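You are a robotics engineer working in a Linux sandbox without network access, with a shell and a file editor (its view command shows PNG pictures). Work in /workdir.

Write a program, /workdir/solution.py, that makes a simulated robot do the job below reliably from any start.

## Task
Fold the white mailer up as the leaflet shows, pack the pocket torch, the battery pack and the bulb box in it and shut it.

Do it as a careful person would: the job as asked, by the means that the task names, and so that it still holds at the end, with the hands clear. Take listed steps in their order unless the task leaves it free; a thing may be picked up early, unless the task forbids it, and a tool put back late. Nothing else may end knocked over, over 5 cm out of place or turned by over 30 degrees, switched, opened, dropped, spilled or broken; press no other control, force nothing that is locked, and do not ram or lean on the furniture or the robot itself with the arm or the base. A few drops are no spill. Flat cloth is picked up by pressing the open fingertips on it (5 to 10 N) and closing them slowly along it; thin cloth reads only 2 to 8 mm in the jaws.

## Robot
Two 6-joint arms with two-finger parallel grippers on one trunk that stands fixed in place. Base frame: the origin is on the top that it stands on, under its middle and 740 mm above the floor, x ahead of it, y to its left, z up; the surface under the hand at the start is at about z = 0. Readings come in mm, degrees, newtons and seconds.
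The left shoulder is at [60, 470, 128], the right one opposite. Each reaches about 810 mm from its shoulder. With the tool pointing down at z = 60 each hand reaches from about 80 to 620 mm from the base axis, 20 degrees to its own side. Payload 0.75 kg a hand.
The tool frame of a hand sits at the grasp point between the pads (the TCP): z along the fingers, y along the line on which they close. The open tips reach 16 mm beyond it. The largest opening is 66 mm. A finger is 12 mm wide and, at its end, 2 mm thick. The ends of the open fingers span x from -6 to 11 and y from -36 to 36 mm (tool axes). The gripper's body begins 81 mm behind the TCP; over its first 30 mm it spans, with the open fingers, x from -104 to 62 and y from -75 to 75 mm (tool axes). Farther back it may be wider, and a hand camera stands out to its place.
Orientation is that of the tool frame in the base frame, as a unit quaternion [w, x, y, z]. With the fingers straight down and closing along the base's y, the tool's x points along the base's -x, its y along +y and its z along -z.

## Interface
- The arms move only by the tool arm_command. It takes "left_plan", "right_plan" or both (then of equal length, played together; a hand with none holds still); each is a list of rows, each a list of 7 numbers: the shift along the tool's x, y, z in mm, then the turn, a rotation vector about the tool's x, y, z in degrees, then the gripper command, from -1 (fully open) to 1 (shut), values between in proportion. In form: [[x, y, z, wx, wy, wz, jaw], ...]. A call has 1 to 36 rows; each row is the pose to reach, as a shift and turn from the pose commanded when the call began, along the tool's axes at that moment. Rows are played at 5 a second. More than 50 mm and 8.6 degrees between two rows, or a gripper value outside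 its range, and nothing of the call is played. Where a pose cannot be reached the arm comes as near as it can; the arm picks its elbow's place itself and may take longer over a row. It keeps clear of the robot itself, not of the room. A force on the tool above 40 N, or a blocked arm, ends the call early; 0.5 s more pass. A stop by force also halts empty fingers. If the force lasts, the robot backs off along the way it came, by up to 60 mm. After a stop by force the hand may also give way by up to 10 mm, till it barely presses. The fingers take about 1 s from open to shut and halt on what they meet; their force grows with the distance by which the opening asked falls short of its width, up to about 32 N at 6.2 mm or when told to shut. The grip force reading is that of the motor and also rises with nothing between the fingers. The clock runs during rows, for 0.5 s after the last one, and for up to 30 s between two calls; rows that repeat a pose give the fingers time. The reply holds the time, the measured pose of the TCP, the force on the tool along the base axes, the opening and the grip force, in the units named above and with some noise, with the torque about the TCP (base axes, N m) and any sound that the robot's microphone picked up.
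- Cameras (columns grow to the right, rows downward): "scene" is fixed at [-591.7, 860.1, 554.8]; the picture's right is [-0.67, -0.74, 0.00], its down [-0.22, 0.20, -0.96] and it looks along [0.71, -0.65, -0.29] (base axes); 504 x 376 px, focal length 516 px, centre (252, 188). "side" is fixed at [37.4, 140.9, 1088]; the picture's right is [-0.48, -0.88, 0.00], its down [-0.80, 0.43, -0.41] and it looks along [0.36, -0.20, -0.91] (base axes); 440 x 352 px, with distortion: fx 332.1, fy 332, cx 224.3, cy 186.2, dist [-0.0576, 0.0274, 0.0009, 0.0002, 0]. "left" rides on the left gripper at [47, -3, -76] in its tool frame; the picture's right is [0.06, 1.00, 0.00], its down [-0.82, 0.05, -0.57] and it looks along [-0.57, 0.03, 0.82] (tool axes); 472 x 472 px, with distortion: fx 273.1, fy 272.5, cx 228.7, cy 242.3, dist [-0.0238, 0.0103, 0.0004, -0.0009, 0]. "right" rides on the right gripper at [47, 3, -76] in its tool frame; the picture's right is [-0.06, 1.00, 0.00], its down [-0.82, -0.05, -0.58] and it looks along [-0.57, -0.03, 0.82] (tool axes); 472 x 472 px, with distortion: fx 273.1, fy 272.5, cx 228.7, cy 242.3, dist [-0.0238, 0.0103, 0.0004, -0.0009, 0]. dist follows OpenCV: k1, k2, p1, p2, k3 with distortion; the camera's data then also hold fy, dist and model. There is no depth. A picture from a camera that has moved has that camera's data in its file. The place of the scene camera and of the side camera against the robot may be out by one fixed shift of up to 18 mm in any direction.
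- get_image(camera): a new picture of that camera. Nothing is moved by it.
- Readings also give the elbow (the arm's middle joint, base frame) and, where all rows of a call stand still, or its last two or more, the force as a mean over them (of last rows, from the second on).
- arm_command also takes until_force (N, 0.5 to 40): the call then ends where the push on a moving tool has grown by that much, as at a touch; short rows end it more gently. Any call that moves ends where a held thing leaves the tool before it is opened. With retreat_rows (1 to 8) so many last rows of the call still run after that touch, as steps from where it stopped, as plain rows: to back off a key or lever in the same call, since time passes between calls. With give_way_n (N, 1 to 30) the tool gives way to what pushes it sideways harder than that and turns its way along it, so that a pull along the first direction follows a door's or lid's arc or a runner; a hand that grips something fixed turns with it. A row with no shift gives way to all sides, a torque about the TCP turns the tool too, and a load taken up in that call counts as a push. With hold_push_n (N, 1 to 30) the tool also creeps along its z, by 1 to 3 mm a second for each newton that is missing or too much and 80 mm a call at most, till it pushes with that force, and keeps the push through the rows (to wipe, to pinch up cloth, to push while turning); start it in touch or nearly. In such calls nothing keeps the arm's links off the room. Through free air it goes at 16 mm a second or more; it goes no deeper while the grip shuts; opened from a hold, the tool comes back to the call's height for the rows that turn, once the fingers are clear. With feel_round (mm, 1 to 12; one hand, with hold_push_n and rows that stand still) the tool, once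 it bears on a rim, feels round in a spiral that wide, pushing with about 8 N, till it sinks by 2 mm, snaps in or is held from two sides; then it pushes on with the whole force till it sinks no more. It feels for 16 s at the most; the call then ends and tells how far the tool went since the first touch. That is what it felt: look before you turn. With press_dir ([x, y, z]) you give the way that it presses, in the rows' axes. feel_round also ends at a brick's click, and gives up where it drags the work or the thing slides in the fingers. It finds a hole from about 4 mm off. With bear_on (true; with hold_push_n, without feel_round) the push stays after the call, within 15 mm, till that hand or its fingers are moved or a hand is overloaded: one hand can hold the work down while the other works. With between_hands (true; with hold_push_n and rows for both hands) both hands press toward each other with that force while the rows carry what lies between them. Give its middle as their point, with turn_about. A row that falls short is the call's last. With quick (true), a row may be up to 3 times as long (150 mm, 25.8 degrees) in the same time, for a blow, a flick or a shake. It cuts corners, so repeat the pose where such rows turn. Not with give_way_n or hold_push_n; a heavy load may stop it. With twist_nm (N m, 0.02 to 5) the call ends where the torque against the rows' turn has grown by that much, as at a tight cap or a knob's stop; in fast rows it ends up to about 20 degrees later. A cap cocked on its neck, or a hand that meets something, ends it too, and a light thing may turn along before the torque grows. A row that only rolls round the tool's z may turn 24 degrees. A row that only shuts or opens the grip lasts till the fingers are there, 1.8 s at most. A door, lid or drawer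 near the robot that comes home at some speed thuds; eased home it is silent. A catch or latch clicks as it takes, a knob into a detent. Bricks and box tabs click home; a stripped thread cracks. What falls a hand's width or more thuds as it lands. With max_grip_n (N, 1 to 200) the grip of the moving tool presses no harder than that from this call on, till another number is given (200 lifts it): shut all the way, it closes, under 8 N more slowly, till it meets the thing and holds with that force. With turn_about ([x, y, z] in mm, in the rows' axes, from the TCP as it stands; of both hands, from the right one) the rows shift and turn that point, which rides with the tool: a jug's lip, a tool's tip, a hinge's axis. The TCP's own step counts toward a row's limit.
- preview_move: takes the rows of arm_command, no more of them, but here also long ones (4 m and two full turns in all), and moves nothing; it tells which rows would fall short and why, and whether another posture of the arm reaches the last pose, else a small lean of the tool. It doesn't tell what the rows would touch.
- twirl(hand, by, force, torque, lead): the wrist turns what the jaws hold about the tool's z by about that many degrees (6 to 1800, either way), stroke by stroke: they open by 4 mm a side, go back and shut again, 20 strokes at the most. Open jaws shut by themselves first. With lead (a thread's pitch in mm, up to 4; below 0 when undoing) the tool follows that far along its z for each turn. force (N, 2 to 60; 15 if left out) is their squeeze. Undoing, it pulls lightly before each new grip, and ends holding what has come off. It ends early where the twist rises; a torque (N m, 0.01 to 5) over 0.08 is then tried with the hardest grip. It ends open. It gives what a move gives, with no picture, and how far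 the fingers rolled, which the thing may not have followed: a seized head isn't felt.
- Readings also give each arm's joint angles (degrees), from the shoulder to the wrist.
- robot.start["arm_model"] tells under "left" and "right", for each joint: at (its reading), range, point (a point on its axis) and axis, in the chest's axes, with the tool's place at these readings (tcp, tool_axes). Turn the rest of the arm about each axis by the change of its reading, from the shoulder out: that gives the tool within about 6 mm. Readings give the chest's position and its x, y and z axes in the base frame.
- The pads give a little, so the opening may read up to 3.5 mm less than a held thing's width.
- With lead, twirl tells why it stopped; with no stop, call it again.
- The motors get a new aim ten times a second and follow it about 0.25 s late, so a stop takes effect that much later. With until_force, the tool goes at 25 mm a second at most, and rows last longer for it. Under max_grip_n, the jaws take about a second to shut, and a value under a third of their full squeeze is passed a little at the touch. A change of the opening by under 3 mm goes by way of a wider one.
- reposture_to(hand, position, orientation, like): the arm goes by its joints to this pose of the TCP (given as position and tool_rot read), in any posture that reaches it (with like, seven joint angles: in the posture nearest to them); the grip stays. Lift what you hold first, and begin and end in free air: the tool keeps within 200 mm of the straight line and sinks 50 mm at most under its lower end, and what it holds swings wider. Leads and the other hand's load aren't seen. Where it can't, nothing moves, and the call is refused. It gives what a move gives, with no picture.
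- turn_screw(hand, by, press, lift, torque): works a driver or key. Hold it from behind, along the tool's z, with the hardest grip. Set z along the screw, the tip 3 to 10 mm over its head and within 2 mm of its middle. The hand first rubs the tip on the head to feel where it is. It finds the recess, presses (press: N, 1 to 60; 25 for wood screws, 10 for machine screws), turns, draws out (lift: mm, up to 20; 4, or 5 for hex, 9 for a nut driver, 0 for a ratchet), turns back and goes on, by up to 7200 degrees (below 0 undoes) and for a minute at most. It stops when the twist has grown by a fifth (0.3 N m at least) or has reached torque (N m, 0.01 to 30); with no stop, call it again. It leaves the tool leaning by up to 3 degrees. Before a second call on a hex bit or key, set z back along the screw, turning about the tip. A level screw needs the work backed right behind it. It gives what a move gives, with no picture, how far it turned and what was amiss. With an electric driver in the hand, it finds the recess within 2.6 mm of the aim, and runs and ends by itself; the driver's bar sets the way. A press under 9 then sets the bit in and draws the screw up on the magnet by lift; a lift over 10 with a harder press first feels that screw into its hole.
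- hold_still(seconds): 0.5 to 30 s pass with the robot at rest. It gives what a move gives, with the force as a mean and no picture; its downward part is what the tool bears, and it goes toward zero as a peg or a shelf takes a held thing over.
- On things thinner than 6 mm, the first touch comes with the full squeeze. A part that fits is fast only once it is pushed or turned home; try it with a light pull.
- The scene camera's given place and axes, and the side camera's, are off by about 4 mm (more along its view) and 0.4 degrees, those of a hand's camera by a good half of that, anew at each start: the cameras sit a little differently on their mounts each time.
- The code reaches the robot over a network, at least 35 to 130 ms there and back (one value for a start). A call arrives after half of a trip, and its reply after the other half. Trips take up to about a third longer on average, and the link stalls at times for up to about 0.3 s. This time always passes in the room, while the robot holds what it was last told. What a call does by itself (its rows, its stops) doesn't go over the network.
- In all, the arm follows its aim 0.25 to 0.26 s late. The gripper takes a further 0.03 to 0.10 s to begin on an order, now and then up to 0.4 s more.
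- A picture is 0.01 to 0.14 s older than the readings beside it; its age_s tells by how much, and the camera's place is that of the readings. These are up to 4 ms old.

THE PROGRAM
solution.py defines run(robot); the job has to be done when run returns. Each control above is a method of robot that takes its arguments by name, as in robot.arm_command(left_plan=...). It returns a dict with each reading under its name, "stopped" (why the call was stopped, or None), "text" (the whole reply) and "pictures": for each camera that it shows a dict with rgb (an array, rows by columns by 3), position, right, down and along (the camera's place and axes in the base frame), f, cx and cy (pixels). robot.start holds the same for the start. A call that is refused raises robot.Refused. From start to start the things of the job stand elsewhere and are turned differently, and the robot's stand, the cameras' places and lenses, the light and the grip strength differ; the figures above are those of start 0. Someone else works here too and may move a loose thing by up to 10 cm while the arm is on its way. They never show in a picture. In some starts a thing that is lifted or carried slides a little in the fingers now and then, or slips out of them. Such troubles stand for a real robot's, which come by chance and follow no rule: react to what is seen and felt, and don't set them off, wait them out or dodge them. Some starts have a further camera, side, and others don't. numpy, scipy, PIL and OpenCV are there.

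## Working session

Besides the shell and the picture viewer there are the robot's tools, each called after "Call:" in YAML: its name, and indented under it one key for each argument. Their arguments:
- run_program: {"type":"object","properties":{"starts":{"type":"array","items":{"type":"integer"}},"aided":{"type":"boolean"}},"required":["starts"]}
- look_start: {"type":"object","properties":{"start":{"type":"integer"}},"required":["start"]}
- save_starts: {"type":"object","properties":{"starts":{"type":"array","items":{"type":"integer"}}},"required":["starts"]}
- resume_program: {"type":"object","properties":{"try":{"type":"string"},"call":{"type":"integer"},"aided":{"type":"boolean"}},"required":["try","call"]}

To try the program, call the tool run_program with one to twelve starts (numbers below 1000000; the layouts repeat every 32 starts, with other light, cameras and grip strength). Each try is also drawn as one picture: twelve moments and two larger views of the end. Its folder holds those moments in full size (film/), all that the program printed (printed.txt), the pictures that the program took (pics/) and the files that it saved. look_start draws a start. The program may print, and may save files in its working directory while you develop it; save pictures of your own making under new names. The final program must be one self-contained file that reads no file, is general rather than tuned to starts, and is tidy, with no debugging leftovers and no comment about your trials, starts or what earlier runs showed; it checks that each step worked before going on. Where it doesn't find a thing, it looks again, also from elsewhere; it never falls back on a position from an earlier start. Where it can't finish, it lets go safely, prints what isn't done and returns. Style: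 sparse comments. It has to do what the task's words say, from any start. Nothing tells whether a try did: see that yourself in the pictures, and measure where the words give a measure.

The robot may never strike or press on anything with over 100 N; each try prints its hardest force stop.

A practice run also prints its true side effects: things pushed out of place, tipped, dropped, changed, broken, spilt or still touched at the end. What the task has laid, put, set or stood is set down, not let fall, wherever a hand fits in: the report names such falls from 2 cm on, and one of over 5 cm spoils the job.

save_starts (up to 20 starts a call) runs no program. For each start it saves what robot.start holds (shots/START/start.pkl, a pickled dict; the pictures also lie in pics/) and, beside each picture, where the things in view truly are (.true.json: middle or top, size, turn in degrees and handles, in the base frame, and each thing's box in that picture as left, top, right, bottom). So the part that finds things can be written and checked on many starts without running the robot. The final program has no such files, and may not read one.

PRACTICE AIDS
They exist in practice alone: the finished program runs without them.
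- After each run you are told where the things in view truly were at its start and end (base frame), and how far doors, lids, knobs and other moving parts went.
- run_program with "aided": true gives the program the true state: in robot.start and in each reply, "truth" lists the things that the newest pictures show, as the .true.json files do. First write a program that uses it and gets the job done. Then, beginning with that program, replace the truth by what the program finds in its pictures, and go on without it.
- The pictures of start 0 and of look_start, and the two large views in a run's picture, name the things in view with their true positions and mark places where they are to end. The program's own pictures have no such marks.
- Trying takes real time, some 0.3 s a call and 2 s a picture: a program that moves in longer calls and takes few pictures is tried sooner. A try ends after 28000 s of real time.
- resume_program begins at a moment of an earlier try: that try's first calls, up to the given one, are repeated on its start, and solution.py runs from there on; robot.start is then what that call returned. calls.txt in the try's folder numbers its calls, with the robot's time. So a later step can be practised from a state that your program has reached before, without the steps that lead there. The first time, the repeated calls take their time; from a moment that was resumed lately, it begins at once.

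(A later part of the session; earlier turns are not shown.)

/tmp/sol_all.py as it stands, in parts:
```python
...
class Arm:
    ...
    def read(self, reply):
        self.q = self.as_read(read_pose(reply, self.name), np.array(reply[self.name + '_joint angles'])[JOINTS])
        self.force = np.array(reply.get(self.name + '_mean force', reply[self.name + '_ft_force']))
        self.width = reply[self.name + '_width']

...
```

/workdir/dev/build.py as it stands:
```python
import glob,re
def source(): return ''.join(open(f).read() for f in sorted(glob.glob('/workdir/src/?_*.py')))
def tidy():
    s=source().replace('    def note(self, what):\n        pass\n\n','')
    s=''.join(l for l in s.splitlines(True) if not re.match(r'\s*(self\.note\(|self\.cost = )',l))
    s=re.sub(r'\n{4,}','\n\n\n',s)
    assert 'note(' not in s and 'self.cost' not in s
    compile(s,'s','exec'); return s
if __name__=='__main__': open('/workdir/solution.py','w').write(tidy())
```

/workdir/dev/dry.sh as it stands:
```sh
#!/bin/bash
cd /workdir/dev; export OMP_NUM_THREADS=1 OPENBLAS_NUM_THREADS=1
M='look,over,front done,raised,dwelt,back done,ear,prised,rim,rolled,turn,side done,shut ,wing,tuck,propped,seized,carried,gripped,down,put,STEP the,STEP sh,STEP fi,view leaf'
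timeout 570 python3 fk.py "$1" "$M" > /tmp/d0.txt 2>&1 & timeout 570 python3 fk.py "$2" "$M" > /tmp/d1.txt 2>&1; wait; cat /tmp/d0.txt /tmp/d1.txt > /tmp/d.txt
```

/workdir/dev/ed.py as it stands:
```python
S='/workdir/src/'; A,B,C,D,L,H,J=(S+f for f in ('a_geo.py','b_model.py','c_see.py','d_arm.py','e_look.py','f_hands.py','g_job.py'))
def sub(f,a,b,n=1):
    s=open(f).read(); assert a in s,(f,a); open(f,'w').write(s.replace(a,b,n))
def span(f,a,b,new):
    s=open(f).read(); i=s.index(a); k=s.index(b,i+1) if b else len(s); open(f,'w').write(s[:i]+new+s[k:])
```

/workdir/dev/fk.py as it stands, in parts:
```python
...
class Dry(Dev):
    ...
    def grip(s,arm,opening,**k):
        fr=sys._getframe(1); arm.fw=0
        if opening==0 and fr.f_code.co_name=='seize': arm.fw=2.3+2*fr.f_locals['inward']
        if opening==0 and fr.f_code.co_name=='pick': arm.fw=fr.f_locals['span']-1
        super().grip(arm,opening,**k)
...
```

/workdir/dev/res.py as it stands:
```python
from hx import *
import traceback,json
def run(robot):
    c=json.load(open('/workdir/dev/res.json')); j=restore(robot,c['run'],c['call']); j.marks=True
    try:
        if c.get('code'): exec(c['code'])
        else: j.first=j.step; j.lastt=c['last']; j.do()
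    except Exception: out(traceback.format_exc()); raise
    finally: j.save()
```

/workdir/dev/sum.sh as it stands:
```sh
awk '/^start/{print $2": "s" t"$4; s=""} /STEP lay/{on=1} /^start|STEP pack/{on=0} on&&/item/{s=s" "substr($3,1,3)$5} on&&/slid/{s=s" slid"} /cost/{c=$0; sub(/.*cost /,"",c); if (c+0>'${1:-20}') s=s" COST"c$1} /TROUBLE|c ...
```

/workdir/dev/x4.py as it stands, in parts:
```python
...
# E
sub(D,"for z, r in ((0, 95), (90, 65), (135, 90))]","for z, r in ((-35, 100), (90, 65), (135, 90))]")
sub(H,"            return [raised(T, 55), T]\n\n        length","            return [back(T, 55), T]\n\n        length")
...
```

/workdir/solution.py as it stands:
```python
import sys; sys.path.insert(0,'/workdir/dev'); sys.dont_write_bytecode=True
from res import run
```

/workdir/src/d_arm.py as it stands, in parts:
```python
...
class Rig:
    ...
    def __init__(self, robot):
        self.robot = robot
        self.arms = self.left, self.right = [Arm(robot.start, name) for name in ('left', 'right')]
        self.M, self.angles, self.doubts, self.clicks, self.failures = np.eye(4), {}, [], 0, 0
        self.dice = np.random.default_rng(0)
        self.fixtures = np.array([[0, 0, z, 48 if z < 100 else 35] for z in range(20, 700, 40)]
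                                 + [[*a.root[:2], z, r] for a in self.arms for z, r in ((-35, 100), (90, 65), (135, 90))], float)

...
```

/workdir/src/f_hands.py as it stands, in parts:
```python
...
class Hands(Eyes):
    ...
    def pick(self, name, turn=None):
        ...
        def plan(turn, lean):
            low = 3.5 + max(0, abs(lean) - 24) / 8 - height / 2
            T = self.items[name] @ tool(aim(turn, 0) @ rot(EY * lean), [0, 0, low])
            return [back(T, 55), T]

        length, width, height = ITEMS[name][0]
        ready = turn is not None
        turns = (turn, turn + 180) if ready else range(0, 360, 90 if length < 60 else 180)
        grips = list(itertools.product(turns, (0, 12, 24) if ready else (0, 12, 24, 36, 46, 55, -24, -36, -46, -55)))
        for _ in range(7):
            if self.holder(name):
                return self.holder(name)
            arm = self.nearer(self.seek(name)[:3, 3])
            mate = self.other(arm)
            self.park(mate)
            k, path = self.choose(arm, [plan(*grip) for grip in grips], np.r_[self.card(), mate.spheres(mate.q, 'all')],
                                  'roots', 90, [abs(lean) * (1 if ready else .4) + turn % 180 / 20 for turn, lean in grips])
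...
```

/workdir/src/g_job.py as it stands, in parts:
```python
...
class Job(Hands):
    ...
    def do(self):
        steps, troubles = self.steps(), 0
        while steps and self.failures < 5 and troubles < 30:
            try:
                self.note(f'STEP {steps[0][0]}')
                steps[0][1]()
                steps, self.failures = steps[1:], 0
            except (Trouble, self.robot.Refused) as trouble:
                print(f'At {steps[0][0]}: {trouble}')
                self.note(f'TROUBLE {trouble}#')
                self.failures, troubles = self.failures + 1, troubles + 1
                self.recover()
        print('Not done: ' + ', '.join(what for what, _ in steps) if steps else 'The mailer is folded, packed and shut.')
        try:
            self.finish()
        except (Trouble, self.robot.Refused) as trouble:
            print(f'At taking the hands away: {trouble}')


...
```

Call:
resume_program:
  try: "062_start197"
  call: 88

```text
start 197: the program ran to its end; ended at 116 s after 26 calls; force stops 0; side effects: none; picture: runs/066_start197/film.png
truly, at the start (base frame, mm): white mailer middle [331.0, -125.0, 2.0], turned 117.0 degrees; pocket torch middle [503.0, 154.0, 9.0], turned 72.0 degrees; white mailer inside top [327.0, -127.0, 3.0], turned 117.0 degrees; battery pack middle [312.0, -394.0, 8.0], turned 18.0 degrees; bulb box middle [198.0, -427.0, 8.0], turned 177.0 degrees; white mailer right outer wall middle [276.0, -18.0, 2.0], turned to -0.0 degrees (shut 90.0, open 0.0); white mailer right wall top middle [260.0, 13.0, 2.0], turned to 0.0 degrees (shut 90.0, open 0.0); white mailer right inner wall middle [244.0, 43.0, 2.0], turned to 0.0 degrees (shut 90.0, open 0.0); white mailer right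 front ear middle [355.0, 9.0, 2.0], turned to -0.0 degrees (shut 90.0, open 0.0); white mailer right back ear middle [208.0, -67.0, 2.0], turned to 0.0 degrees (shut 90.0, open 0.0); white mailer front wall middle [405.0, -87.0, 2.0], turned to 0.0 degrees (shut 90.0, open 0.0); white mailer back wall middle [256.0, -164.0, 2.0], turned to -0.0 degrees (shut 90.0, open 0.0); white mailer right lid wing middle [137.0, -112.0, 2.0], turned to 0.0 degrees (shut 90.0, open 0.0); white mailer lid middle [183.0, -201.0, 2.0], turned to -0.0 degrees (shut 90.0, open 0.0); white mailer left front ear middle [453.0, -184.0, 2.0], turned to -0.0 degrees (shut 90.0, open 0.0); white mailer left outer wall middle [385.0, -232.0, 2.0], turned to -0.0 degrees (shut 90.0, open 0.0)
truly, at the end (base frame, mm): white mailer middle [331.0, -125.0, 2.0], turned 117.0 degrees; pocket torch middle [503.0, 154.0, 9.0], turned 72.0 degrees; white mailer inside top [327.0, -127.0, 3.0], turned 117.0 degrees; battery pack middle [334.0, -454.0, 8.0], turned 4.0 degrees; bulb box middle [112.0, -431.0, 8.0], turned 178.0 degrees; white mailer left back ear middle [306.0, -259.0, 2.0], turned to 0.0 degrees (shut 90.0, open 0.0); white mailer left inner wall middle [417.0, -293.0, 2.0], turned to 0.0 degrees (shut 90.0, open 0.0); white mailer left wall top middle [401.0, -263.0, 2.0], turned to 0.0 degrees (shut 90.0, open 0.0); white mailer left outer wall middle [385.0, -232.0, 2.0], turned to -0.0 degrees (shut 90.0, open 0.0); white mailer left lid wing middle [228.0, -290.0, 2.0], turned to 0.0 degrees (shut 90.0, open 0.0); white mailer left front ear middle [453.0, -184.0, 2.0], turned to -0.0 degrees (shut 90.0, open 0.0); white mailer back wall middle [256.0, -164.0, 2.0], turned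 to -0.0 degrees (shut 90.0, open 0.0); white mailer lid middle [183.0, -201.0, 2.0], turned to -0.0 degrees (shut 90.0, open 0.0); white mailer tuck flap middle [113.0, -237.0, 2.0], turned to -0.0 degrees (shut 90.0, open 0.0); white mailer front wall middle [405.0, -87.0, 2.0], turned to 0.0 degrees (shut 90.0, open 0.0); lens disc middle [408.0, 285.0, 9.0], turned -90.0 degrees
truly, parts that move: white mailer right outer wall turns from 90 (shut) to 0 (open) degrees: -0 at the start, -0 to -0 on the way, -0 at the end; white mailer right wall top turns from 90 (shut) to 0 (open) degrees: 0 at the start, 0 to 0 on the way, 0 at the end; white mailer right inner wall turns from 90 (shut) to 0 (open) degrees: 0 at the start, 0 to 0 on the way, 0 at the end; white mailer right front ear turns from 90 (shut) to 0 (open) degrees: -0 at the start, -0 to -0 on the way, -0 at the end; white mailer right back ear turns from 90 (shut) to 0 (open) degrees: 0 at the start, 0 to 0 on the way, 0 at the end; white mailer front wall turns from 90 (shut) to 0 (open) degrees: 0 at the start, 0 to 0 on the way, 0 at the end; white mailer back wall turns from 90 (shut) to 0 (open) degrees: -0 at the start, -0 to -0 on the way, -0 at the end; white mailer right lid wing turns from 90 (shut) to 0 (open) degrees: 0 at the start, 0 to 0 on the way, 0 at the end
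```

```bash
cd /workdir/dev; cat ../runs/066*/dbg.txt | cut -c1-420 | tail -12
```

```text
roll 180 q(26,14,96,-1,98,-3): 0:120 25:100 35:100 45:90 55:90 65:80
roll 90 q(26,13,97,-1,98,-92): 0:170 25:140 35:140 45:130 55:130 65:120
roll 20 q(26,12,98,-1,99,-163): 0:150 25:110 35:110 45:110 55:100 65:100
right hand would fall short: row 15, 16, 17, 18, 19, 20, 21, 22 (row 15: the arm would meet the robot's body; short by 8.0 mm and 0.0 degrees; no clear posture reaches the last pose from here)
```

```bash
cd /workdir/dev; python3 - <<'E'
from ed import *
sub(D,"((-35, 100), (90, 65), (135, 90))","((0, 95), (90, 65), (135, 90))")
sub(H,"(0, 12, 24, 36, 46, 55, -24, -36, -46, -55)","(0, 12, 24, 36, 46, -24, -36, -46)")
sub(J,"            except (Trouble, self.robot.Refused) as trouble:\n                print(f'At {steps","            except (Trouble, ValueError, self.robot.Refused) as trouble:\n                print(f'At {steps")
sub('fk.py',"        if opening==0 and fr.f_code.co_name=='pick'","        if opening==0 and fr.f_code.co_name=='twist': arm.fw=2\n        if opening==0 and fr.f_code.co_name=='pick'")
E
./dry.sh '[5]' '[2]'; sh sum.sh; cd ..; python3 dev/build.py; wc solution.py; awk 'length>130' solution.py | wc -l; python3 -m pyflakes solution.py 2>&1 | head -5; python3 - <<'E'
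import ast,re
s=open('/workdir/solution.py').read(); t=ast.parse(s)
names=[n.name for n in ast.walk(t) if isinstance(n,(ast.FunctionDef,ast.ClassDef))]+[x.id for n in t.body if isinstance(n,ast.Assign) for g in n.targets for x in ast.walk(g) if isinstance(x,ast.Name)]+[a.asname or a.name for n in t.body if isinstance(n,(ast.Import,ast.ImportFrom)) for a in n.names]+[n.attr for n in ast.walk(t) if isinstance(n,ast.Attribute) and isinstance(n.ctx,ast.Store)]
print(sorted({n for n in names if len(re.findall(r'\b'+n+r'\b',s))<2}))
print(max(map(len,s.split('\n'))), sum(len(l)>120 for l in s.split('\n')))
E
```

```text
5:  bul(198,-427) bul(270,-485) slid slid slid slid slid COST27:274 COST29:317 COST25:372 COST24:405 t946
2:  bat(231,-447) bat(270,-500) slid slid COST27:217 COST29:260 COST26:315 COST27:347 t872
 1646 10740 84106 solution.py
0
python3.13: No module named pyflakes
['FLUTES', 'run']
130 17
```

```bash
cd /workdir; cp -r src bak/src_067; cp solution.py bak/solution_067.py
```

```text
(no output)
```

Call:
run_program:
  starts: [289,291,292,294,296,297,298,299,300,318]

```text
start 289: the program ran to its end; ended at 1197 s after 700 calls; force stops 0; side effects: none; picture: runs/067_start289/film.png
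truly, at the start (base frame, mm): white mailer middle [307.0, -158.0, 2.0], turned 167.0 degrees; pocket torch middle [307.0, 119.0, 9.0], turned 59.0 degrees; white mailer inside top [306.0, -162.0, 3.0], turned 167.0 degrees; battery pack middle [308.0, -503.0, 8.0], turned 27.0 degrees; bulb box middle [391.0, -470.0, 8.0], turned 40.0 degrees; white mailer front wall middle [326.0, -76.0, 2.0], turned to 0.0 degrees (shut 90.0, open 0.0); white mailer right front ear middle [221.0, -52.0, 2.0], turned to -0.0 degrees (shut 90.0, open 0.0); white mailer tuck flap middle [250.0, -396.0, 2.0], turned to -0.0 degrees (shut 90.0, open 0.0); white mailer lid middle [268.0, -320.0, 2.0], turned to -0.0 degrees (shut 90.0, open 0.0); white mailer right outer wall middle [190.0, -130.0, 2.0], turned to -0.0 degrees (shut 90.0, open 0.0); white mailer right lid wing middle [171.0, -297.0, 2.0], turned to 0.0 degrees (shut 90.0, open 0.0); white mailer left lid wing middle [366.0, -343.0, 2.0], turned to 0.0 degrees (shut 90.0, open 0.0); white mailer left front ear middle [431.0, -102.0, 2.0], turned to -0.0 degrees (shut 90.0, open 0.0); white mailer right wall top middle [156.0, -122.0, 2.0], turned to 0.0 degrees (shut 90.0, open 0.0); white mailer back wall middle [287.0, -240.0, 2.0], turned to -0.0 degrees (shut 90.0, open 0.0); white mailer right inner wall middle [123.0, -114.0, 2.0], turned to 0.0 degrees (shut 90.0, open 0.0)
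truly, at the end (base frame, mm): white mailer middle [308.0, 45.0, 2.0], turned 89.0 degrees; pocket torch middle [280.0, 57.0, 12.0], turned 89.0 degrees; white mailer inside top [304.0, 45.0, 3.0], turned 89.0 degrees; battery pack middle [326.0, 66.0, 11.0], turned -89.0 degrees; bulb box middle [320.0, 5.0, 11.0], turned -2.0 degrees; reflector cup middle [328.0, 360.0, 12.0], turned -90.0 degrees; reflector cup middle [328.0, 435.0, 12.0], turned -90.0 degrees; lens disc middle [408.0, 360.0, 9.0], turned -90.0 degrees; reflector cup middle [328.0, 285.0, 12.0], turned -90.0 degrees; lens disc middle [408.0, 435.0, 9.0], turned -90.0 degrees; lens disc middle [408.0, 285.0, 9.0], turned -90.0 degrees; alloy thumb nut middle [483.0, 380.0, 9.0], turned 90.0 degrees; driver block middle [503.0, 440.0, 13.0], turned -90.0 degrees; switch cap middle [488.0, 285.0, 8.0], turned -90.0 degrees; alloy thumb nut middle [533.0, 335.0, 9.0], turned 90.0 degrees; white mailer right wall top middle [310.0, 130.0, 65.0], turned to 82.9 degrees (shut 90.0, open 0.0)
truly, parts that move: white mailer front wall turns from 90 (shut) to 0 (open) degrees: 0 at the start, 0 to 146.9 on the way, 89.1 at the end; white mailer right front ear turns from 90 (shut) to 0 (open) degrees: -0 at the start, -27.9 to 148.1 on the way, 89.5 at the end; white mailer tuck flap turns from 90 (shut) to 0 (open) degrees: -0 at the start, -0 to 129.6 on the way, 88.2 at the end; white mailer lid turns from 90 (shut) to 0 (open) degrees: -0 at the start, -6 to 91.4 on the way, 91.4 at the end; white mailer right outer wall turns from 90 (shut) to 0 (open) degrees: -0 at the start, -0.3 to 90.4 on the way, 89.6 at the end; white mailer right lid wing turns from 90 (shut) to 0 (open) degrees: 0 at the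 start, 0 to 164.1 on the way, 95.7 at the end; white mailer left lid wing turns from 90 (shut) to 0 (open) degrees: 0 at the start, 0 to 163.3 on the way, 95 at the end; white mailer left front ear turns from 90 (shut) to 0 (open) degrees: -0 at the start, -27.9 to 157.7 on the way, 89.5 at the end
The mailer is folded, packed and shut.

start 291: the program ran to its end; ended at 1122 s after 677 calls; force stops 1, the hardest at 46 N; side effects: none; picture: runs/067_start291/film.png
truly, at the start (base frame, mm): white mailer middle [207.0, -201.0, 2.0], turned -90.0 degrees; pocket torch middle [383.0, 174.0, 9.0], turned 20.0 degrees; white mailer inside top [211.0, -201.0, 3.0], turned -90.0 degrees; battery pack middle [245.0, -477.0, 8.0], turned 49.0 degrees; bulb box middle [545.0, -406.0, 8.0], turned 41.0 degrees; lens disc middle [408.0, 435.0, 9.0], turned -90.0 degrees; reflector cup middle [328.0, 435.0, 12.0], turned -90.0 degrees; driver block middle [503.0, 440.0, 13.0], turned -90.0 degrees; lens disc middle [408.0, 360.0, 9.0], turned -90.0 degrees; alloy thumb nut middle [483.0, 380.0, 9.0], turned 90.0 degrees; reflector cup middle [328.0, 360.0, 12.0], turned -90.0 degrees; lamp module middle [258.0, 435.0, 8.0], turned -90.0 degrees; lamp module middle [258.0, 360.0, 8.0], turned -90.0 degrees; lens disc middle [408.0, 285.0, 9.0], turned -90.0 degrees; alloy thumb nut middle [533.0, 335.0, 9.0], turned 90.0 degrees; reflector cup middle [328.0, 285.0, 12.0], turned -90.0 degrees
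truly, at the end (base frame, mm): white mailer middle [331.0, 39.0, 2.0], turned 87.0 degrees; pocket torch middle [309.0, 48.0, 12.0], turned 88.0 degrees; white mailer inside top [327.0, 39.0, 3.0], turned 87.0 degrees; battery pack middle [352.0, 61.0, 11.0], turned 83.0 degrees; bulb box middle [344.0, -3.0, 11.0], turned 176.0 degrees; reflector cup middle [328.0, 360.0, 12.0], turned -90.0 degrees; lens disc middle [408.0, 360.0, 9.0], turned -90.0 degrees; reflector cup middle [328.0, 435.0, 12.0], turned -90.0 degrees; lens disc middle [408.0, 435.0, 9.0], turned -90.0 degrees; reflector cup middle [328.0, 285.0, 12.0], turned -90.0 degrees; lamp module middle [258.0, 360.0, 8.0], turned -90.0 degrees; lens disc middle [408.0, 285.0, 9.0], turned -90.0 degrees; lamp module middle [258.0, 435.0, 8.0], turned -90.0 degrees; alloy thumb nut middle [483.0, 380.0, 9.0], turned 90.0 degrees; lamp module middle [258.0, 285.0, 8.0], turned -90.0 degrees; driver block middle [503.0, 440.0, 13.0], turned -90.0 degrees
truly, parts that move: white mailer back wall turns from 90 (shut) to 0 (open) degrees: -0 at the start, -0.1 to 145.1 on the way, 91.2 at the end; white mailer right back ear turns from 90 (shut) to 0 (open) degrees: 0 at the start, -20.2 to 144 on the way, 89.5 at the end; white mailer right outer wall turns from 90 (shut) to 0 (open) degrees: -0 at the start, -0.3 to 90.4 on the way, 89.6 at the end; white mailer right wall top turns from 90 (shut) to 0 (open) degrees: 0 at the start, -0.7 to 97.5 on the way, 80.9 at the end; white mailer lid turns from 90 (shut) to 0 (open) degrees: -0 at the start, -6.7 to 91.4 on the way, 91.4 at the end; white mailer front wall turns from 90 (shut) to 0 (open) degrees: 0 at the start, 0 to 147.1 on the way, 87.6 at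 the end; white mailer right lid wing turns from 90 (shut) to 0 (open) degrees: 0 at the start, 0 to 168.7 on the way, 97 at the end; white mailer left back ear turns from 90 (shut) to 0 (open) degrees: 0 at the start, -20.2 to 152.1 on the way, 89.5 at the end
At laying the blank ready: stopped in row 25 (right hand): the force on the tool passed its limit at 46 N (the readings are from after the stop); the commanded pose is now the measured one
The mailer is folded, packed and shut.

start 292: the program ran to its end; ended at 1150 s after 693 calls; force stops 0; side effects: none; picture: runs/067_start292/film.png
truly, at the start (base frame, mm): white mailer middle [267.0, -99.0, 2.0], turned 158.0 degrees; pocket torch middle [303.0, 98.0, 9.0], turned -64.0 degrees; white mailer inside top [266.0, -102.0, 3.0], turned 158.0 degrees; battery pack middle [488.0, -372.0, 8.0], turned 115.0 degrees; bulb box middle [314.0, -453.0, 8.0], turned -19.0 degrees; lens disc middle [408.0, 435.0, 9.0], turned -90.0 degrees; reflector cup middle [328.0, 435.0, 12.0], turned -90.0 degrees; driver block middle [503.0, 440.0, 13.0], turned -90.0 degrees; lens disc middle [408.0, 360.0, 9.0], turned -90.0 degrees; alloy thumb nut middle [483.0, 380.0, 9.0], turned 90.0 degrees; reflector cup middle [328.0, 360.0, 12.0], turned -90.0 degrees; white mailer left lid wing middle [298.0, -291.0, 2.0], turned to 0.0 degrees (shut 90.0, open 0.0); lamp module middle [258.0, 435.0, 8.0], turned -90.0 degrees; lamp module middle [258.0, 360.0, 8.0], turned -90.0 degrees; lens disc middle [408.0, 285.0, 9.0], turned -90.0 degrees; alloy thumb nut middle [533.0, 335.0, 9.0], turned 90.0 degrees
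truly, at the end (base frame, mm): white mailer middle [308.0, 51.0, 2.0], turned 90.0 degrees; pocket torch middle [278.0, 65.0, 12.0], turned -93.0 degrees; white mailer inside top [304.0, 51.0, 3.0], turned 90.0 degrees; battery pack middle [323.0, 77.0, 11.0], turned -89.0 degrees; bulb box middle [323.0, 13.0, 11.0], turned 0.0 degrees; reflector cup middle [328.0, 360.0, 12.0], turned -90.0 degrees; reflector cup middle [328.0, 435.0, 12.0], turned -90.0 degrees; lens disc middle [408.0, 360.0, 9.0], turned -90.0 degrees; lens disc middle [408.0, 435.0, 9.0], turned -90.0 degrees; lamp module middle [258.0, 360.0, 8.0], turned -90.0 degrees; reflector cup middle [328.0, 285.0, 12.0], turned -90.0 degrees; lamp module middle [258.0, 435.0, 8.0], turned -90.0 degrees; lens disc middle [408.0, 285.0, 9.0], turned -90.0 degrees; lamp module middle [258.0, 285.0, 8.0], turned -90.0 degrees; alloy thumb nut middle [483.0, 380.0, 9.0], turned 90.0 degrees; driver block middle [503.0, 440.0, 13.0], turned -90.0 degrees
truly, parts that move: white mailer left lid wing turns from 90 (shut) to 0 (open) degrees: 0 at the start, 0 to 164.1 on the way, 95.5 at the end; white mailer back wall turns from 90 (shut) to 0 (open) degrees: -0 at the start, -0.1 to 147 on the way, 91.2 at the end; white mailer lid turns from 90 (shut) to 0 (open) degrees: -0 at the start, -7.3 to 91.4 on the way, 91.4 at the end; white mailer right lid wing turns from 90 (shut) to 0 (open) degrees: 0 at the start, -0.6 to 164.8 on the way, 94.6 at the end; white mailer right back ear turns from 90 (shut) to 0 (open) degrees: 0 at the start, -25.6 to 142.8 on the way, 89.5 at the end; white mailer tuck flap turns from 90 (shut) to 0 (open) degrees: -0 at the start, -0 to 117.3 on the way, 88.2 at the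 end; white mailer left back ear turns from 90 (shut) to 0 (open) degrees: 0 at the start, -25.6 to 151.5 on the way, 89.5 at the end; white mailer right outer wall turns from 90 (shut) to 0 (open) degrees: -0 at the start, -0.1 to 90.4 on the way, 89.6 at the end
The mailer is folded, packed and shut.

start 294: the program ran to its end; ended at 1128 s after 685 calls; force stops 0; side effects: none; picture: runs/067_start294/film.png
truly, at the start (base frame, mm): white mailer middle [283.0, -142.0, 2.0], turned -79.0 degrees; pocket torch middle [173.0, 201.0, 9.0], turned -17.0 degrees; white mailer inside top [287.0, -141.0, 3.0], turned -79.0 degrees; battery pack middle [424.0, -415.0, 8.0], turned 139.0 degrees; bulb box middle [294.0, -469.0, 8.0], turned 157.0 degrees; white mailer left outer wall middle [261.0, -24.0, 2.0], turned to -0.0 degrees (shut 90.0, open 0.0); white mailer left wall top middle [254.0, 10.0, 2.0], turned to 0.0 degrees (shut 90.0, open 0.0); white mailer left back ear middle [344.0, -20.0, 2.0], turned to 0.0 degrees (shut 90.0, open 0.0); white mailer left inner wall middle [248.0, 44.0, 2.0], turned to 0.0 degrees (shut 90.0, open 0.0); white mailer left front ear middle [182.0, -51.0, 2.0], turned to -0.0 degrees (shut 90.0, open 0.0); white mailer back wall middle [366.0, -126.0, 2.0], turned to -0.0 degrees (shut 90.0, open 0.0); white mailer left lid wing middle [428.0, -13.0, 2.0], turned to 0.0 degrees (shut 90.0, open 0.0); white mailer front wall middle [201.0, -158.0, 2.0], turned to 0.0 degrees (shut 90.0, open 0.0); white mailer lid middle [447.0, -111.0, 2.0], turned to -0.0 degrees (shut 90.0, open 0.0); white mailer right back ear middle [385.0, -233.0, 2.0], turned to 0.0 degrees (shut 90.0, open 0.0); white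 mailer right outer wall middle [306.0, -260.0, 2.0], turned to -0.0 degrees (shut 90.0, open 0.0)
truly, at the end (base frame, mm): white mailer middle [281.0, 47.0, 2.0], turned 82.0 degrees; pocket torch middle [256.0, 63.0, 12.0], turned 82.0 degrees; white mailer inside top [277.0, 48.0, 3.0], turned 82.0 degrees; battery pack middle [301.0, 69.0, 11.0], turned 81.0 degrees; bulb box middle [288.0, 3.0, 11.0], turned 173.0 degrees; lens disc middle [408.0, 360.0, 9.0], turned -90.0 degrees; lens disc middle [408.0, 435.0, 9.0], turned -90.0 degrees; reflector cup middle [328.0, 285.0, 12.0], turned -90.0 degrees; lens disc middle [408.0, 285.0, 9.0], turned -90.0 degrees; lamp module middle [258.0, 285.0, 8.0], turned -90.0 degrees; alloy thumb nut middle [483.0, 380.0, 9.0], turned 90.0 degrees; driver block middle [503.0, 440.0, 13.0], turned -90.0 degrees; switch cap middle [488.0, 285.0, 8.0], turned -90.0 degrees; alloy thumb nut middle [533.0, 335.0, 9.0], turned 90.0 degrees; white mailer right wall top middle [293.0, 131.0, 65.0], turned to 82.1 degrees (shut 90.0, open 0.0); white mailer right outer wall middle [293.0, 135.0, 33.0], turned to 89.6 degrees (shut 90.0, open 0.0)
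truly, parts that move: white mailer left outer wall turns from 90 (shut) to 0 (open) degrees: -0 at the start, -0.1 to 90.4 on the way, 89.6 at the end; white mailer left wall top turns from 90 (shut) to 0 (open) degrees: 0 at the start, -0.4 to 92.7 on the way, 84.1 at the end; white mailer left back ear turns from 90 (shut) to 0 (open) degrees: 0 at the start, -19 to 149.2 on the way, 89.5 at the end; white mailer left inner wall turns from 90 (shut) to 0 (open) degrees: 0 at the start, 0 to 103.8 on the way, 95.2 at the end; white mailer left front ear turns from 90 (shut) to 0 (open) degrees: -0 at the start, -27.9 to 157.7 on the way, 89.5 at the end; white mailer back wall turns from 90 (shut) to 0 (open) degrees: -0 at the start, -0.1 to 144.6 on the way, 91.2 at the end; white mailer left lid wing turns from 90 (shut) to 0 (open) degrees: 0 at the start, 0 to 164.1 on the way, 95.1 at the end; white mailer front wall turns from 90 (shut) to 0 (open) degrees: 0 at the start, 0 to 146.8 on the way, 88.6 at the end
At the lid: the lid does not stay bent
The mailer is folded, packed and shut.

start 296: the program ran to its end; ended at 1090 s after 649 calls; force stops 0; side effects: none; picture: runs/067_start296/film.png
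truly, at the start (base frame, mm): white mailer middle [242.0, -116.0, 2.0], turned 39.0 degrees; pocket torch middle [437.0, 150.0, 9.0], turned 155.0 degrees; white mailer inside top [240.0, -113.0, 3.0], turned 39.0 degrees; battery pack middle [193.0, -331.0, 8.0], turned -56.0 degrees; bulb box middle [438.0, -428.0, 8.0], turned -8.0 degrees; lens disc middle [408.0, 435.0, 9.0], turned -90.0 degrees; reflector cup middle [328.0, 435.0, 12.0], turned -90.0 degrees; driver block middle [503.0, 440.0, 13.0], turned -90.0 degrees; lens disc middle [408.0, 360.0, 9.0], turned -90.0 degrees; alloy thumb nut middle [483.0, 380.0, 9.0], turned 90.0 degrees; reflector cup middle [328.0, 360.0, 12.0], turned -90.0 degrees; lamp module middle [258.0, 435.0, 8.0], turned -90.0 degrees; lamp module middle [258.0, 360.0, 8.0], turned -90.0 degrees; lens disc middle [408.0, 285.0, 9.0], turned -90.0 degrees; white mailer left front ear middle [209.0, -248.0, 2.0], turned to -0.0 degrees (shut 90.0, open 0.0); alloy thumb nut middle [533.0, 335.0, 9.0], turned 90.0 degrees
truly, at the end (base frame, mm): white mailer middle [321.0, 45.0, 2.0], turned 89.0 degrees; pocket torch middle [296.0, 62.0, 12.0], turned 88.0 degrees; white mailer inside top [317.0, 45.0, 3.0], turned 89.0 degrees; battery pack middle [341.0, 70.0, 11.0], turned -88.0 degrees; bulb box middle [334.0, 3.0, 11.0], turned 179.0 degrees; reflector cup middle [328.0, 360.0, 12.0], turned -90.0 degrees; reflector cup middle [328.0, 435.0, 12.0], turned -90.0 degrees; lens disc middle [408.0, 360.0, 9.0], turned -90.0 degrees; lens disc middle [408.0, 435.0, 9.0], turned -90.0 degrees; reflector cup middle [328.0, 285.0, 12.0], turned -90.0 degrees; lamp module middle [258.0, 360.0, 8.0], turned -90.0 degrees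; lamp module middle [258.0, 435.0, 8.0], turned -90.0 degrees; lens disc middle [408.0, 285.0, 9.0], turned -90.0 degrees; lamp module middle [258.0, 285.0, 8.0], turned -90.0 degrees; alloy thumb nut middle [483.0, 380.0, 9.0], turned 90.0 degrees; driver block middle [503.0, 440.0, 13.0], turned -90.0 degrees
truly, parts that move: white mailer left front ear turns from 90 (shut) to 0 (open) degrees: -0 at the start, -25.4 to 156.3 on the way, 89.5 at the end; white mailer left outer wall turns from 90 (shut) to 0 (open) degrees: -0 at the start, -0.1 to 90.4 on the way, 89.6 at the end; white mailer left wall top turns from 90 (shut) to 0 (open) degrees: 0 at the start, -0.6 to 97.9 on the way, 82 at the end; white mailer left back ear turns from 90 (shut) to 0 (open) degrees: 0 at the start, -20.3 to 152.4 on the way, 89.5 at the end; white mailer back wall turns from 90 (shut) to 0 (open) degrees: -0 at the start, -0.1 to 145.2 on the way, 91.2 at the end; white mailer left inner wall turns from 90 (shut) to 0 (open) degrees: 0 at the start, 0 to 100 on the way, 97.3 at the end; white mailer left lid wing turns from 90 (shut) to 0 (open) degrees: 0 at the start, -1.1 to 163.2 on the way, 94.7 at the end; white mailer front wall turns from 90 (shut) to 0 (open) degrees: 0 at the start, 0 to 145.5 on the way, 89.1 at the end
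The mailer is folded, packed and shut.

start 297: the program ran to its end; ended at 1304 s after 743 calls; force stops 0; side effects: none; picture: runs/067_start297/film.png
truly, at the start (base frame, mm): white mailer middle [174.0, -313.0, 2.0], turned -5.0 degrees; pocket torch middle [318.0, 93.0, 9.0], turned -18.0 degrees; white mailer inside top [175.0, -309.0, 3.0], turned -5.0 degrees; battery pack middle [334.0, -423.0, 8.0], turned -133.0 degrees; bulb box middle [426.0, -397.0, 8.0], turned 92.0 degrees; driver block middle [453.0, 440.0, 13.0], turned -90.0 degrees; lens disc middle [358.0, 435.0, 9.0], turned -90.0 degrees; white mailer right front ear middle [274.0, -405.0, 2.0], turned to -0.0 degrees (shut 90.0, open 0.0); alloy thumb nut middle [433.0, 380.0, 9.0], turned 90.0 degrees; lens disc middle [358.0, 360.0, 9.0], turned -90.0 degrees; reflector cup middle [278.0, 435.0, 12.0], turned -90.0 degrees; white mailer right outer wall middle [294.0, -324.0, 2.0], turned to -0.0 degrees (shut 90.0, open 0.0); white mailer right wall top middle [329.0, -327.0, 2.0], turned to 0.0 degrees (shut 90.0, open 0.0); white mailer front wall middle [167.0, -396.0, 2.0], turned to 0.0 degrees (shut 90.0, open 0.0); alloy thumb nut middle [483.0, 335.0, 9.0], turned 90.0 degrees; white mailer right inner wall middle [363.0, -331.0, 2.0], turned to 0.0 degrees (shut 90.0, open 0.0)
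truly, at the end (base frame, mm): white mailer middle [295.0, 49.0, 2.0], turned 86.0 degrees; pocket torch middle [271.0, 68.0, 12.0], turned -93.0 degrees; white mailer inside top [291.0, 49.0, 3.0], turned 86.0 degrees; battery pack middle [318.0, 68.0, 11.0], turned 84.0 degrees; bulb box middle [305.0, 11.0, 11.0], turned 176.0 degrees; lens disc middle [358.0, 360.0, 9.0], turned -90.0 degrees; lens disc middle [358.0, 435.0, 9.0], turned -90.0 degrees; reflector cup middle [278.0, 360.0, 12.0], turned -90.0 degrees; alloy thumb nut middle [433.0, 380.0, 9.0], turned 90.0 degrees; reflector cup middle [278.0, 435.0, 12.0], turned -90.0 degrees; lens disc middle [358.0, 285.0, 9.0], turned -90.0 degrees; reflector cup middle [278.0, 285.0, 12.0], turned -90.0 degrees; driver block middle [453.0, 440.0, 13.0], turned -90.0 degrees; switch cap middle [438.0, 285.0, 8.0], turned -90.0 degrees; lamp module middle [208.0, 360.0, 8.0], turned -90.0 degrees; alloy thumb nut middle [483.0, 335.0, 9.0], turned 90.0 degrees
truly, parts that move: white mailer right front ear turns from 90 (shut) to 0 (open) degrees: -0 at the start, -41.7 to 151.9 on the way, 89.5 at the end; white mailer right outer wall turns from 90 (shut) to 0 (open) degrees: -0 at the start, -0.1 to 90.4 on the way, 89.6 at the end; white mailer right wall top turns from 90 (shut) to 0 (open) degrees: 0 at the start, -0.4 to 98.1 on the way, 81.2 at the end; white mailer front wall turns from 90 (shut) to 0 (open) degrees: 0 at the start, 0 to 150.2 on the way, 89.1 at the end; white mailer right inner wall turns from 90 (shut) to 0 (open) degrees: 0 at the start, 0 to 100.1 on the way, 98.1 at the end; white mailer back wall turns from 90 (shut) to 0 (open) degrees: -0 at the start, -0.1 to 144.5 on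 the way, 91.2 at the end; white mailer lid turns from 90 (shut) to 0 (open) degrees: -0 at the start, -6.1 to 91.4 on the way, 91.1 at the end; white mailer left back ear turns from 90 (shut) to 0 (open) degrees: 0 at the start, -18.9 to 151.8 on the way, 89.5 at the end
At the back wall: the back wall does not stay up
At the back wall: the back wall does not stay up
At the right wing: the right hand cannot reach [ 225. -109.  197.]
The mailer is folded, packed and shut.

start 298: the program ran to its end; ended at 1142 s after 670 calls; force stops 0; side effects: none; picture: runs/067_start298/film.png
truly, at the start (base frame, mm): white mailer middle [280.0, -187.0, 2.0], turned -37.0 degrees; pocket torch middle [350.0, 129.0, 9.0], turned 81.0 degrees; white mailer inside top [283.0, -184.0, 3.0], turned -37.0 degrees; battery pack middle [420.0, -399.0, 8.0], turned 4.0 degrees; bulb box middle [429.0, -521.0, 8.0], turned -23.0 degrees; lens disc middle [408.0, 435.0, 9.0], turned -90.0 degrees; reflector cup middle [328.0, 435.0, 12.0], turned -90.0 degrees; driver block middle [503.0, 440.0, 13.0], turned -90.0 degrees; lens disc middle [408.0, 360.0, 9.0], turned -90.0 degrees; alloy thumb nut middle [483.0, 380.0, 9.0], turned 90.0 degrees; reflector cup middle [328.0, 360.0, 12.0], turned -90.0 degrees; white mailer right front ear middle [318.0, -318.0, 2.0], turned to -0.0 degrees (shut 90.0, open 0.0); lamp module middle [258.0, 435.0, 8.0], turned -90.0 degrees; lamp module middle [258.0, 360.0, 8.0], turned -90.0 degrees; white mailer right inner wall middle [432.0, -300.0, 2.0], turned to 0.0 degrees (shut 90.0, open 0.0); white mailer right wall top middle [404.0, -279.0, 2.0], turned to 0.0 degrees (shut 90.0, open 0.0)
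truly, at the end (base frame, mm): white mailer middle [318.0, 43.0, 2.0], turned 89.0 degrees; pocket torch middle [288.0, 59.0, 12.0], turned 87.0 degrees; white mailer inside top [314.0, 43.0, 3.0], turned 89.0 degrees; battery pack middle [333.0, 66.0, 11.0], turned 83.0 degrees; bulb box middle [331.0, 4.0, 11.0], turned -179.0 degrees; reflector cup middle [328.0, 360.0, 12.0], turned -90.0 degrees; reflector cup middle [328.0, 435.0, 12.0], turned -90.0 degrees; lens disc middle [408.0, 360.0, 9.0], turned -90.0 degrees; lamp module middle [258.0, 360.0, 8.0], turned -90.0 degrees; lens disc middle [408.0, 435.0, 9.0], turned -90.0 degrees; reflector cup middle [328.0, 285.0, 12.0], turned -90.0 degrees; lamp module middle [258.0, 435.0, 8.0], turned -90.0 degrees; lens disc middle [408.0, 285.0, 9.0], turned -90.0 degrees; lamp module middle [258.0, 285.0, 8.0], turned -90.0 degrees; alloy thumb nut middle [483.0, 380.0, 9.0], turned 90.0 degrees; driver block middle [503.0, 440.0, 13.0], turned -90.0 degrees
truly, parts that move: white mailer right front ear turns from 90 (shut) to 0 (open) degrees: -0 at the start, -27.8 to 150.2 on the way, 89.4 at the end; white mailer right inner wall turns from 90 (shut) to 0 (open) degrees: 0 at the start, 0 to 103.6 on the way, 94.8 at the end; white mailer right wall top turns from 90 (shut) to 0 (open) degrees: 0 at the start, -0.8 to 97.8 on the way, 84.5 at the end; white mailer front wall turns from 90 (shut) to 0 (open) degrees: 0 at the start, 0 to 146.4 on the way, 87.8 at the end; white mailer left front ear turns from 90 (shut) to 0 (open) degrees: -0 at the start, -27.8 to 155.2 on the way, 89.4 at the end; white mailer left outer wall turns from 90 (shut) to 0 (open) degrees: -0 at the start, -0.1 to 90.4 on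 the way, 89.6 at the end; white mailer back wall turns from 90 (shut) to 0 (open) degrees: -0 at the start, -0.1 to 145.6 on the way, 91.2 at the end; white mailer right outer wall turns from 90 (shut) to 0 (open) degrees: -0 at the start, -0.1 to 90.4 on the way, 89.6 at the end
The mailer is folded, packed and shut.

start 299: the program ran to its end; ended at 835 s after 504 calls; force stops 0; side effects: none; picture: runs/067_start299/film.png
truly, at the start (base frame, mm): white mailer middle [250.0, -264.0, 2.0], turned -43.0 degrees; pocket torch middle [264.0, 122.0, 9.0], turned -9.0 degrees; white mailer inside top [253.0, -261.0, 3.0], turned -43.0 degrees; battery pack middle [428.0, -514.0, 8.0], turned -76.0 degrees; bulb box middle [496.0, -287.0, 8.0], turned 134.0 degrees; lens disc middle [408.0, 435.0, 9.0], turned -90.0 degrees; reflector cup middle [328.0, 435.0, 12.0], turned -90.0 degrees; white mailer right outer wall middle [337.0, -346.0, 2.0], turned to -0.0 degrees (shut 90.0, open 0.0); driver block middle [503.0, 440.0, 13.0], turned -90.0 degrees; white mailer right front ear middle [272.0, -398.0, 2.0], turned to -0.0 degrees (shut 90.0, open 0.0); lens disc middle [408.0, 360.0, 9.0], turned -90.0 degrees; white mailer right wall top middle [363.0, -370.0, 2.0], turned to 0.0 degrees (shut 90.0, open 0.0); alloy thumb nut middle [483.0, 380.0, 9.0], turned 90.0 degrees; white mailer front wall middle [193.0, -325.0, 2.0], turned to 0.0 degrees (shut 90.0, open 0.0); reflector cup middle [328.0, 360.0, 12.0], turned -90.0 degrees; white mailer right inner wall middle [388.0, -393.0, 2.0], turned to 0.0 degrees (shut 90.0, open 0.0)
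truly, at the end (base frame, mm): white mailer middle [286.0, -52.0, 2.0], turned 90.0 degrees; pocket torch middle [262.0, -40.0, 12.0], turned 89.0 degrees; white mailer inside top [282.0, -52.0, 3.0], turned 90.0 degrees; battery pack middle [400.0, -52.0, 8.0], turned -36.0 degrees; bulb box middle [502.0, -355.0, 8.0], turned 105.0 degrees; reflector cup middle [328.0, 360.0, 12.0], turned -90.0 degrees; reflector cup middle [328.0, 435.0, 12.0], turned -90.0 degrees; lens disc middle [408.0, 360.0, 9.0], turned -90.0 degrees; lens disc middle [408.0, 435.0, 9.0], turned -90.0 degrees; lamp module middle [258.0, 360.0, 8.0], turned -90.0 degrees; reflector cup middle [328.0, 285.0, 12.0], turned -90.0 degrees; lamp module middle [258.0, 435.0, 8.0], turned -90.0 degrees; white mailer left lid wing middle [225.0, -151.0, 115.0], turned to 0.7 degrees (shut 90.0, open 0.0); lens disc middle [408.0, 285.0, 9.0], turned -90.0 degrees; lamp module middle [258.0, 285.0, 8.0], turned -90.0 degrees; alloy thumb nut middle [483.0, 380.0, 9.0], turned 90.0 degrees
truly, parts that move: white mailer right outer wall turns from 90 (shut) to 0 (open) degrees: -0 at the start, -0.3 to 90.4 on the way, 89.6 at the end; white mailer right front ear turns from 90 (shut) to 0 (open) degrees: -0 at the start, -38.9 to 146.3 on the way, 89.5 at the end; white mailer right wall top turns from 90 (shut) to 0 (open) degrees: 0 at the start, -0.6 to 97.5 on the way, 82.2 at the end; white mailer front wall turns from 90 (shut) to 0 (open) degrees: 0 at the start, 0 to 149.5 on the way, 89.7 at the end; white mailer right inner wall turns from 90 (shut) to 0 (open) degrees: 0 at the start, 0 to 110.3 on the way, 97 at the end; white mailer back wall turns from 90 (shut) to 0 (open) degrees: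 -0 at the start, -0 to 145.6 on the way, 85.6 at the end; white mailer left outer wall turns from 90 (shut) to 0 (open) degrees: -0 at the start, -0.1 to 90.4 on the way, 89.6 at the end; white mailer left back ear turns from 90 (shut) to 0 (open) degrees: 0 at the start, -21.4 to 151.6 on the way, 89.4 at the end
At packing: the mailer is not where it was
At packing: the right hand has no way to work at [313. -27.  24.]
At packing: the right hand has no way to work at [313. -27.  24.]
At packing: the right hand has no way to work at [313. -27.  24.]
At packing: the right hand has no way to work at [313. -27.  24.]
Not done: packing, the left wing, the tuck flap, the right wing, the lid, shutting

start 300: the program ran to its end; ended at 1171 s after 705 calls; force stops 0; side effects: none; picture: runs/067_start300/film.png
truly, at the start (base frame, mm): white mailer middle [260.0, -274.0, 2.0], turned 102.0 degrees; pocket torch middle [327.0, 112.0, 9.0], turned 44.0 degrees; white mailer inside top [256.0, -275.0, 3.0], turned 102.0 degrees; battery pack middle [484.0, -382.0, 8.0], turned 121.0 degrees; bulb box middle [424.0, -448.0, 8.0], turned 13.0 degrees; lens disc middle [408.0, 435.0, 9.0], turned -90.0 degrees; reflector cup middle [328.0, 435.0, 12.0], turned -90.0 degrees; white mailer left inner wall middle [300.0, -459.0, 2.0], turned to 0.0 degrees (shut 90.0, open 0.0); driver block middle [503.0, 440.0, 13.0], turned -90.0 degrees; white mailer left wall top middle [293.0, -426.0, 2.0], turned to 0.0 degrees (shut 90.0, open 0.0); lens disc middle [408.0, 360.0, 9.0], turned -90.0 degrees; white mailer left front ear middle [363.0, -362.0, 2.0], turned to -0.0 degrees (shut 90.0, open 0.0); alloy thumb nut middle [483.0, 380.0, 9.0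], turned 90.0 degrees; white mailer left outer wall middle [285.0, -392.0, 2.0], turned to -0.0 degrees (shut 90.0, open 0.0); reflector cup middle [328.0, 360.0, 12.0], turned -90.0 degrees; white mailer left back ear middle [202.0, -397.0, 2.0], turned to 0.0 degrees (shut 90.0, open 0.0)
truly, at the end (base frame, mm): white mailer middle [306.0, 47.0, 2.0], turned 86.0 degrees; pocket torch middle [278.0, 62.0, 12.0], turned 86.0 degrees; white mailer inside top [302.0, 47.0, 3.0], turned 86.0 degrees; battery pack middle [325.0, 75.0, 11.0], turned 84.0 degrees; bulb box middle [315.0, 7.0, 11.0], turned -5.0 degrees; reflector cup middle [328.0, 360.0, 12.0], turned -90.0 degrees; lens disc middle [408.0, 360.0, 9.0], turned -90.0 degrees; reflector cup middle [328.0, 285.0, 12.0], turned -90.0 degrees; lens disc middle [408.0, 285.0, 9.0], turned -90.0 degrees; lamp module middle [258.0, 285.0, 8.0], turned -90.0 degrees; alloy thumb nut middle [483.0, 380.0, 9.0], turned 90.0 degrees; switch cap middle [488.0, 285.0, 8.0], turned -90.0 degrees; alloy thumb nut middle [533.0, 335.0, 9.0], turned 90.0 degrees; white mailer right wall top middle [313.0, 132.0, 65.0], turned to 84.3 degrees (shut 90.0, open 0.0); white mailer right outer wall middle [313.0, 135.0, 33.0], turned to 89.6 degrees (shut 90.0, open 0.0); white mailer right front ear middle [343.0, 130.0, 32.0], turned to 89.4 degrees (shut 90.0, open 0.0)
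truly, parts that move: white mailer left inner wall turns from 90 (shut) to 0 (open) degrees: 0 at the start, 0 to 110.9 on the way, 92.3 at the end; white mailer left wall top turns from 90 (shut) to 0 (open) degrees: 0 at the start, -0.6 to 98 on the way, 87.1 at the end; white mailer left front ear turns from 90 (shut) to 0 (open) degrees: -0 at the start, -30 to 153.7 on the way, 89.4 at the end; white mailer left outer wall turns from 90 (shut) to 0 (open) degrees: -0 at the start, -0.1 to 90.4 on the way, 89.6 at the end; white mailer left back ear turns from 90 (shut) to 0 (open) degrees: 0 at the start, -18 to 150 on the way, 89.5 at the end; white mailer back wall turns from 90 (shut) to 0 (open) degrees: -0 at the start, -0.1 to 144.2 on the way, 91.2 at the end; white mailer right back ear turns from 90 (shut) to 0 (open) degrees: 0 at the start, -18 to 146.1 on the way, 89.5 at the end; white mailer right outer wall turns from 90 (shut) to 0 (open) degrees: -0 at the start, -0.1 to 90.4 on the way, 89.6 at the end
The mailer is folded, packed and shut.

start 318: the program ran to its end; ended at 1158 s after 705 calls; force stops 0; side effects: none; picture: runs/067_start318/film.png
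truly, at the start (base frame, mm): white mailer middle [230.0, -198.0, 2.0], turned -81.0 degrees; pocket torch middle [428.0, 126.0, 9.0], turned 65.0 degrees; white mailer inside top [234.0, -197.0, 3.0], turned -81.0 degrees; battery pack middle [427.0, -380.0, 8.0], turned -157.0 degrees; bulb box middle [498.0, -505.0, 8.0], turned -7.0 degrees; driver block middle [453.0, 440.0, 13.0], turned -90.0 degrees; lens disc middle [358.0, 435.0, 9.0], turned -90.0 degrees; alloy thumb nut middle [433.0, 380.0, 9.0], turned 90.0 degrees; lens disc middle [358.0, 360.0, 9.0], turned -90.0 degrees; white mailer right inner wall middle [260.0, -385.0, 2.0], turned to 0.0 degrees (shut 90.0, open 0.0); reflector cup middle [278.0, 435.0, 12.0], turned -90.0 degrees; white mailer right wall top middle [255.0, -351.0, 2.0], turned to 0.0 degrees (shut 90.0, open 0.0); white mailer right back ear middle [329.0, -291.0, 2.0], turned to 0.0 degrees (shut 90.0, open 0.0); white mailer right outer wall middle [249.0, -317.0, 2.0], turned to -0.0 degrees (shut 90.0, open 0.0); alloy thumb nut middle [483.0, 335.0, 9.0], turned 90.0 degrees; white mailer right lid wing middle [410.0, -270.0, 2.0], turned to 0.0 degrees (shut 90.0, open 0.0)
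truly, at the end (base frame, mm): white mailer middle [280.0, 52.0, 2.0], turned 83.0 degrees; pocket torch middle [255.0, 71.0, 12.0], turned 83.0 degrees; white mailer inside top [276.0, 53.0, 3.0], turned 83.0 degrees; battery pack middle [302.0, 73.0, 11.0], turned -95.0 degrees; bulb box middle [290.0, 11.0, 11.0], turned -8.0 degrees; lens disc middle [358.0, 360.0, 9.0], turned -90.0 degrees; lens disc middle [358.0, 435.0, 9.0], turned -90.0 degrees; alloy thumb nut middle [433.0, 380.0, 9.0], turned 90.0 degrees; reflector cup middle [278.0, 435.0, 12.0], turned -90.0 degrees; lens disc middle [358.0, 285.0, 9.0], turned -90.0 degrees; reflector cup middle [278.0, 285.0, 12.0], turned -90.0 degrees; driver block middle [453.0, 440.0, 13.0], turned -90.0 degrees; switch cap middle [438.0, 285.0, 8.0], turned -90.0 degrees; alloy thumb nut middle [483.0, 335.0, 9.0], turned 90.0 degrees; lamp module middle [208.0, 285.0, 8.0], turned -90.0 degrees; white mailer right wall top middle [291.0, 137.0, 65.0], turned to 80.7 degrees (shut 90.0, open 0.0)
truly, parts that move: white mailer right inner wall turns from 90 (shut) to 0 (open) degrees: 0 at the start, 0 to 100.2 on the way, 98.5 at the end; white mailer right wall top turns from 90 (shut) to 0 (open) degrees: 0 at the start, -0.5 to 97.5 on the way, 80.7 at the end; white mailer right back ear turns from 90 (shut) to 0 (open) degrees: 0 at the start, -21.9 to 146.4 on the way, 89.5 at the end; white mailer right outer wall turns from 90 (shut) to 0 (open) degrees: -0 at the start, -0.1 to 90.4 on the way, 89.6 at the end; white mailer right lid wing turns from 90 (shut) to 0 (open) degrees: 0 at the start, -1 to 167.1 on the way, 95.6 at the end; white mailer back wall turns from 90 (shut) to 0 (open) degrees: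 -0 at the start, -0 to 145.8 on the way, 91.2 at the end; white mailer front wall turns from 90 (shut) to 0 (open) degrees: 0 at the start, 0 to 147.3 on the way, 88.2 at the end; white mailer right front ear turns from 90 (shut) to 0 (open) degrees: -0 at the start, -28.8 to 152.4 on the way, 89.5 at the end
At the lid: the lid does not stay bent
The mailer is folded, packed and shut.
```

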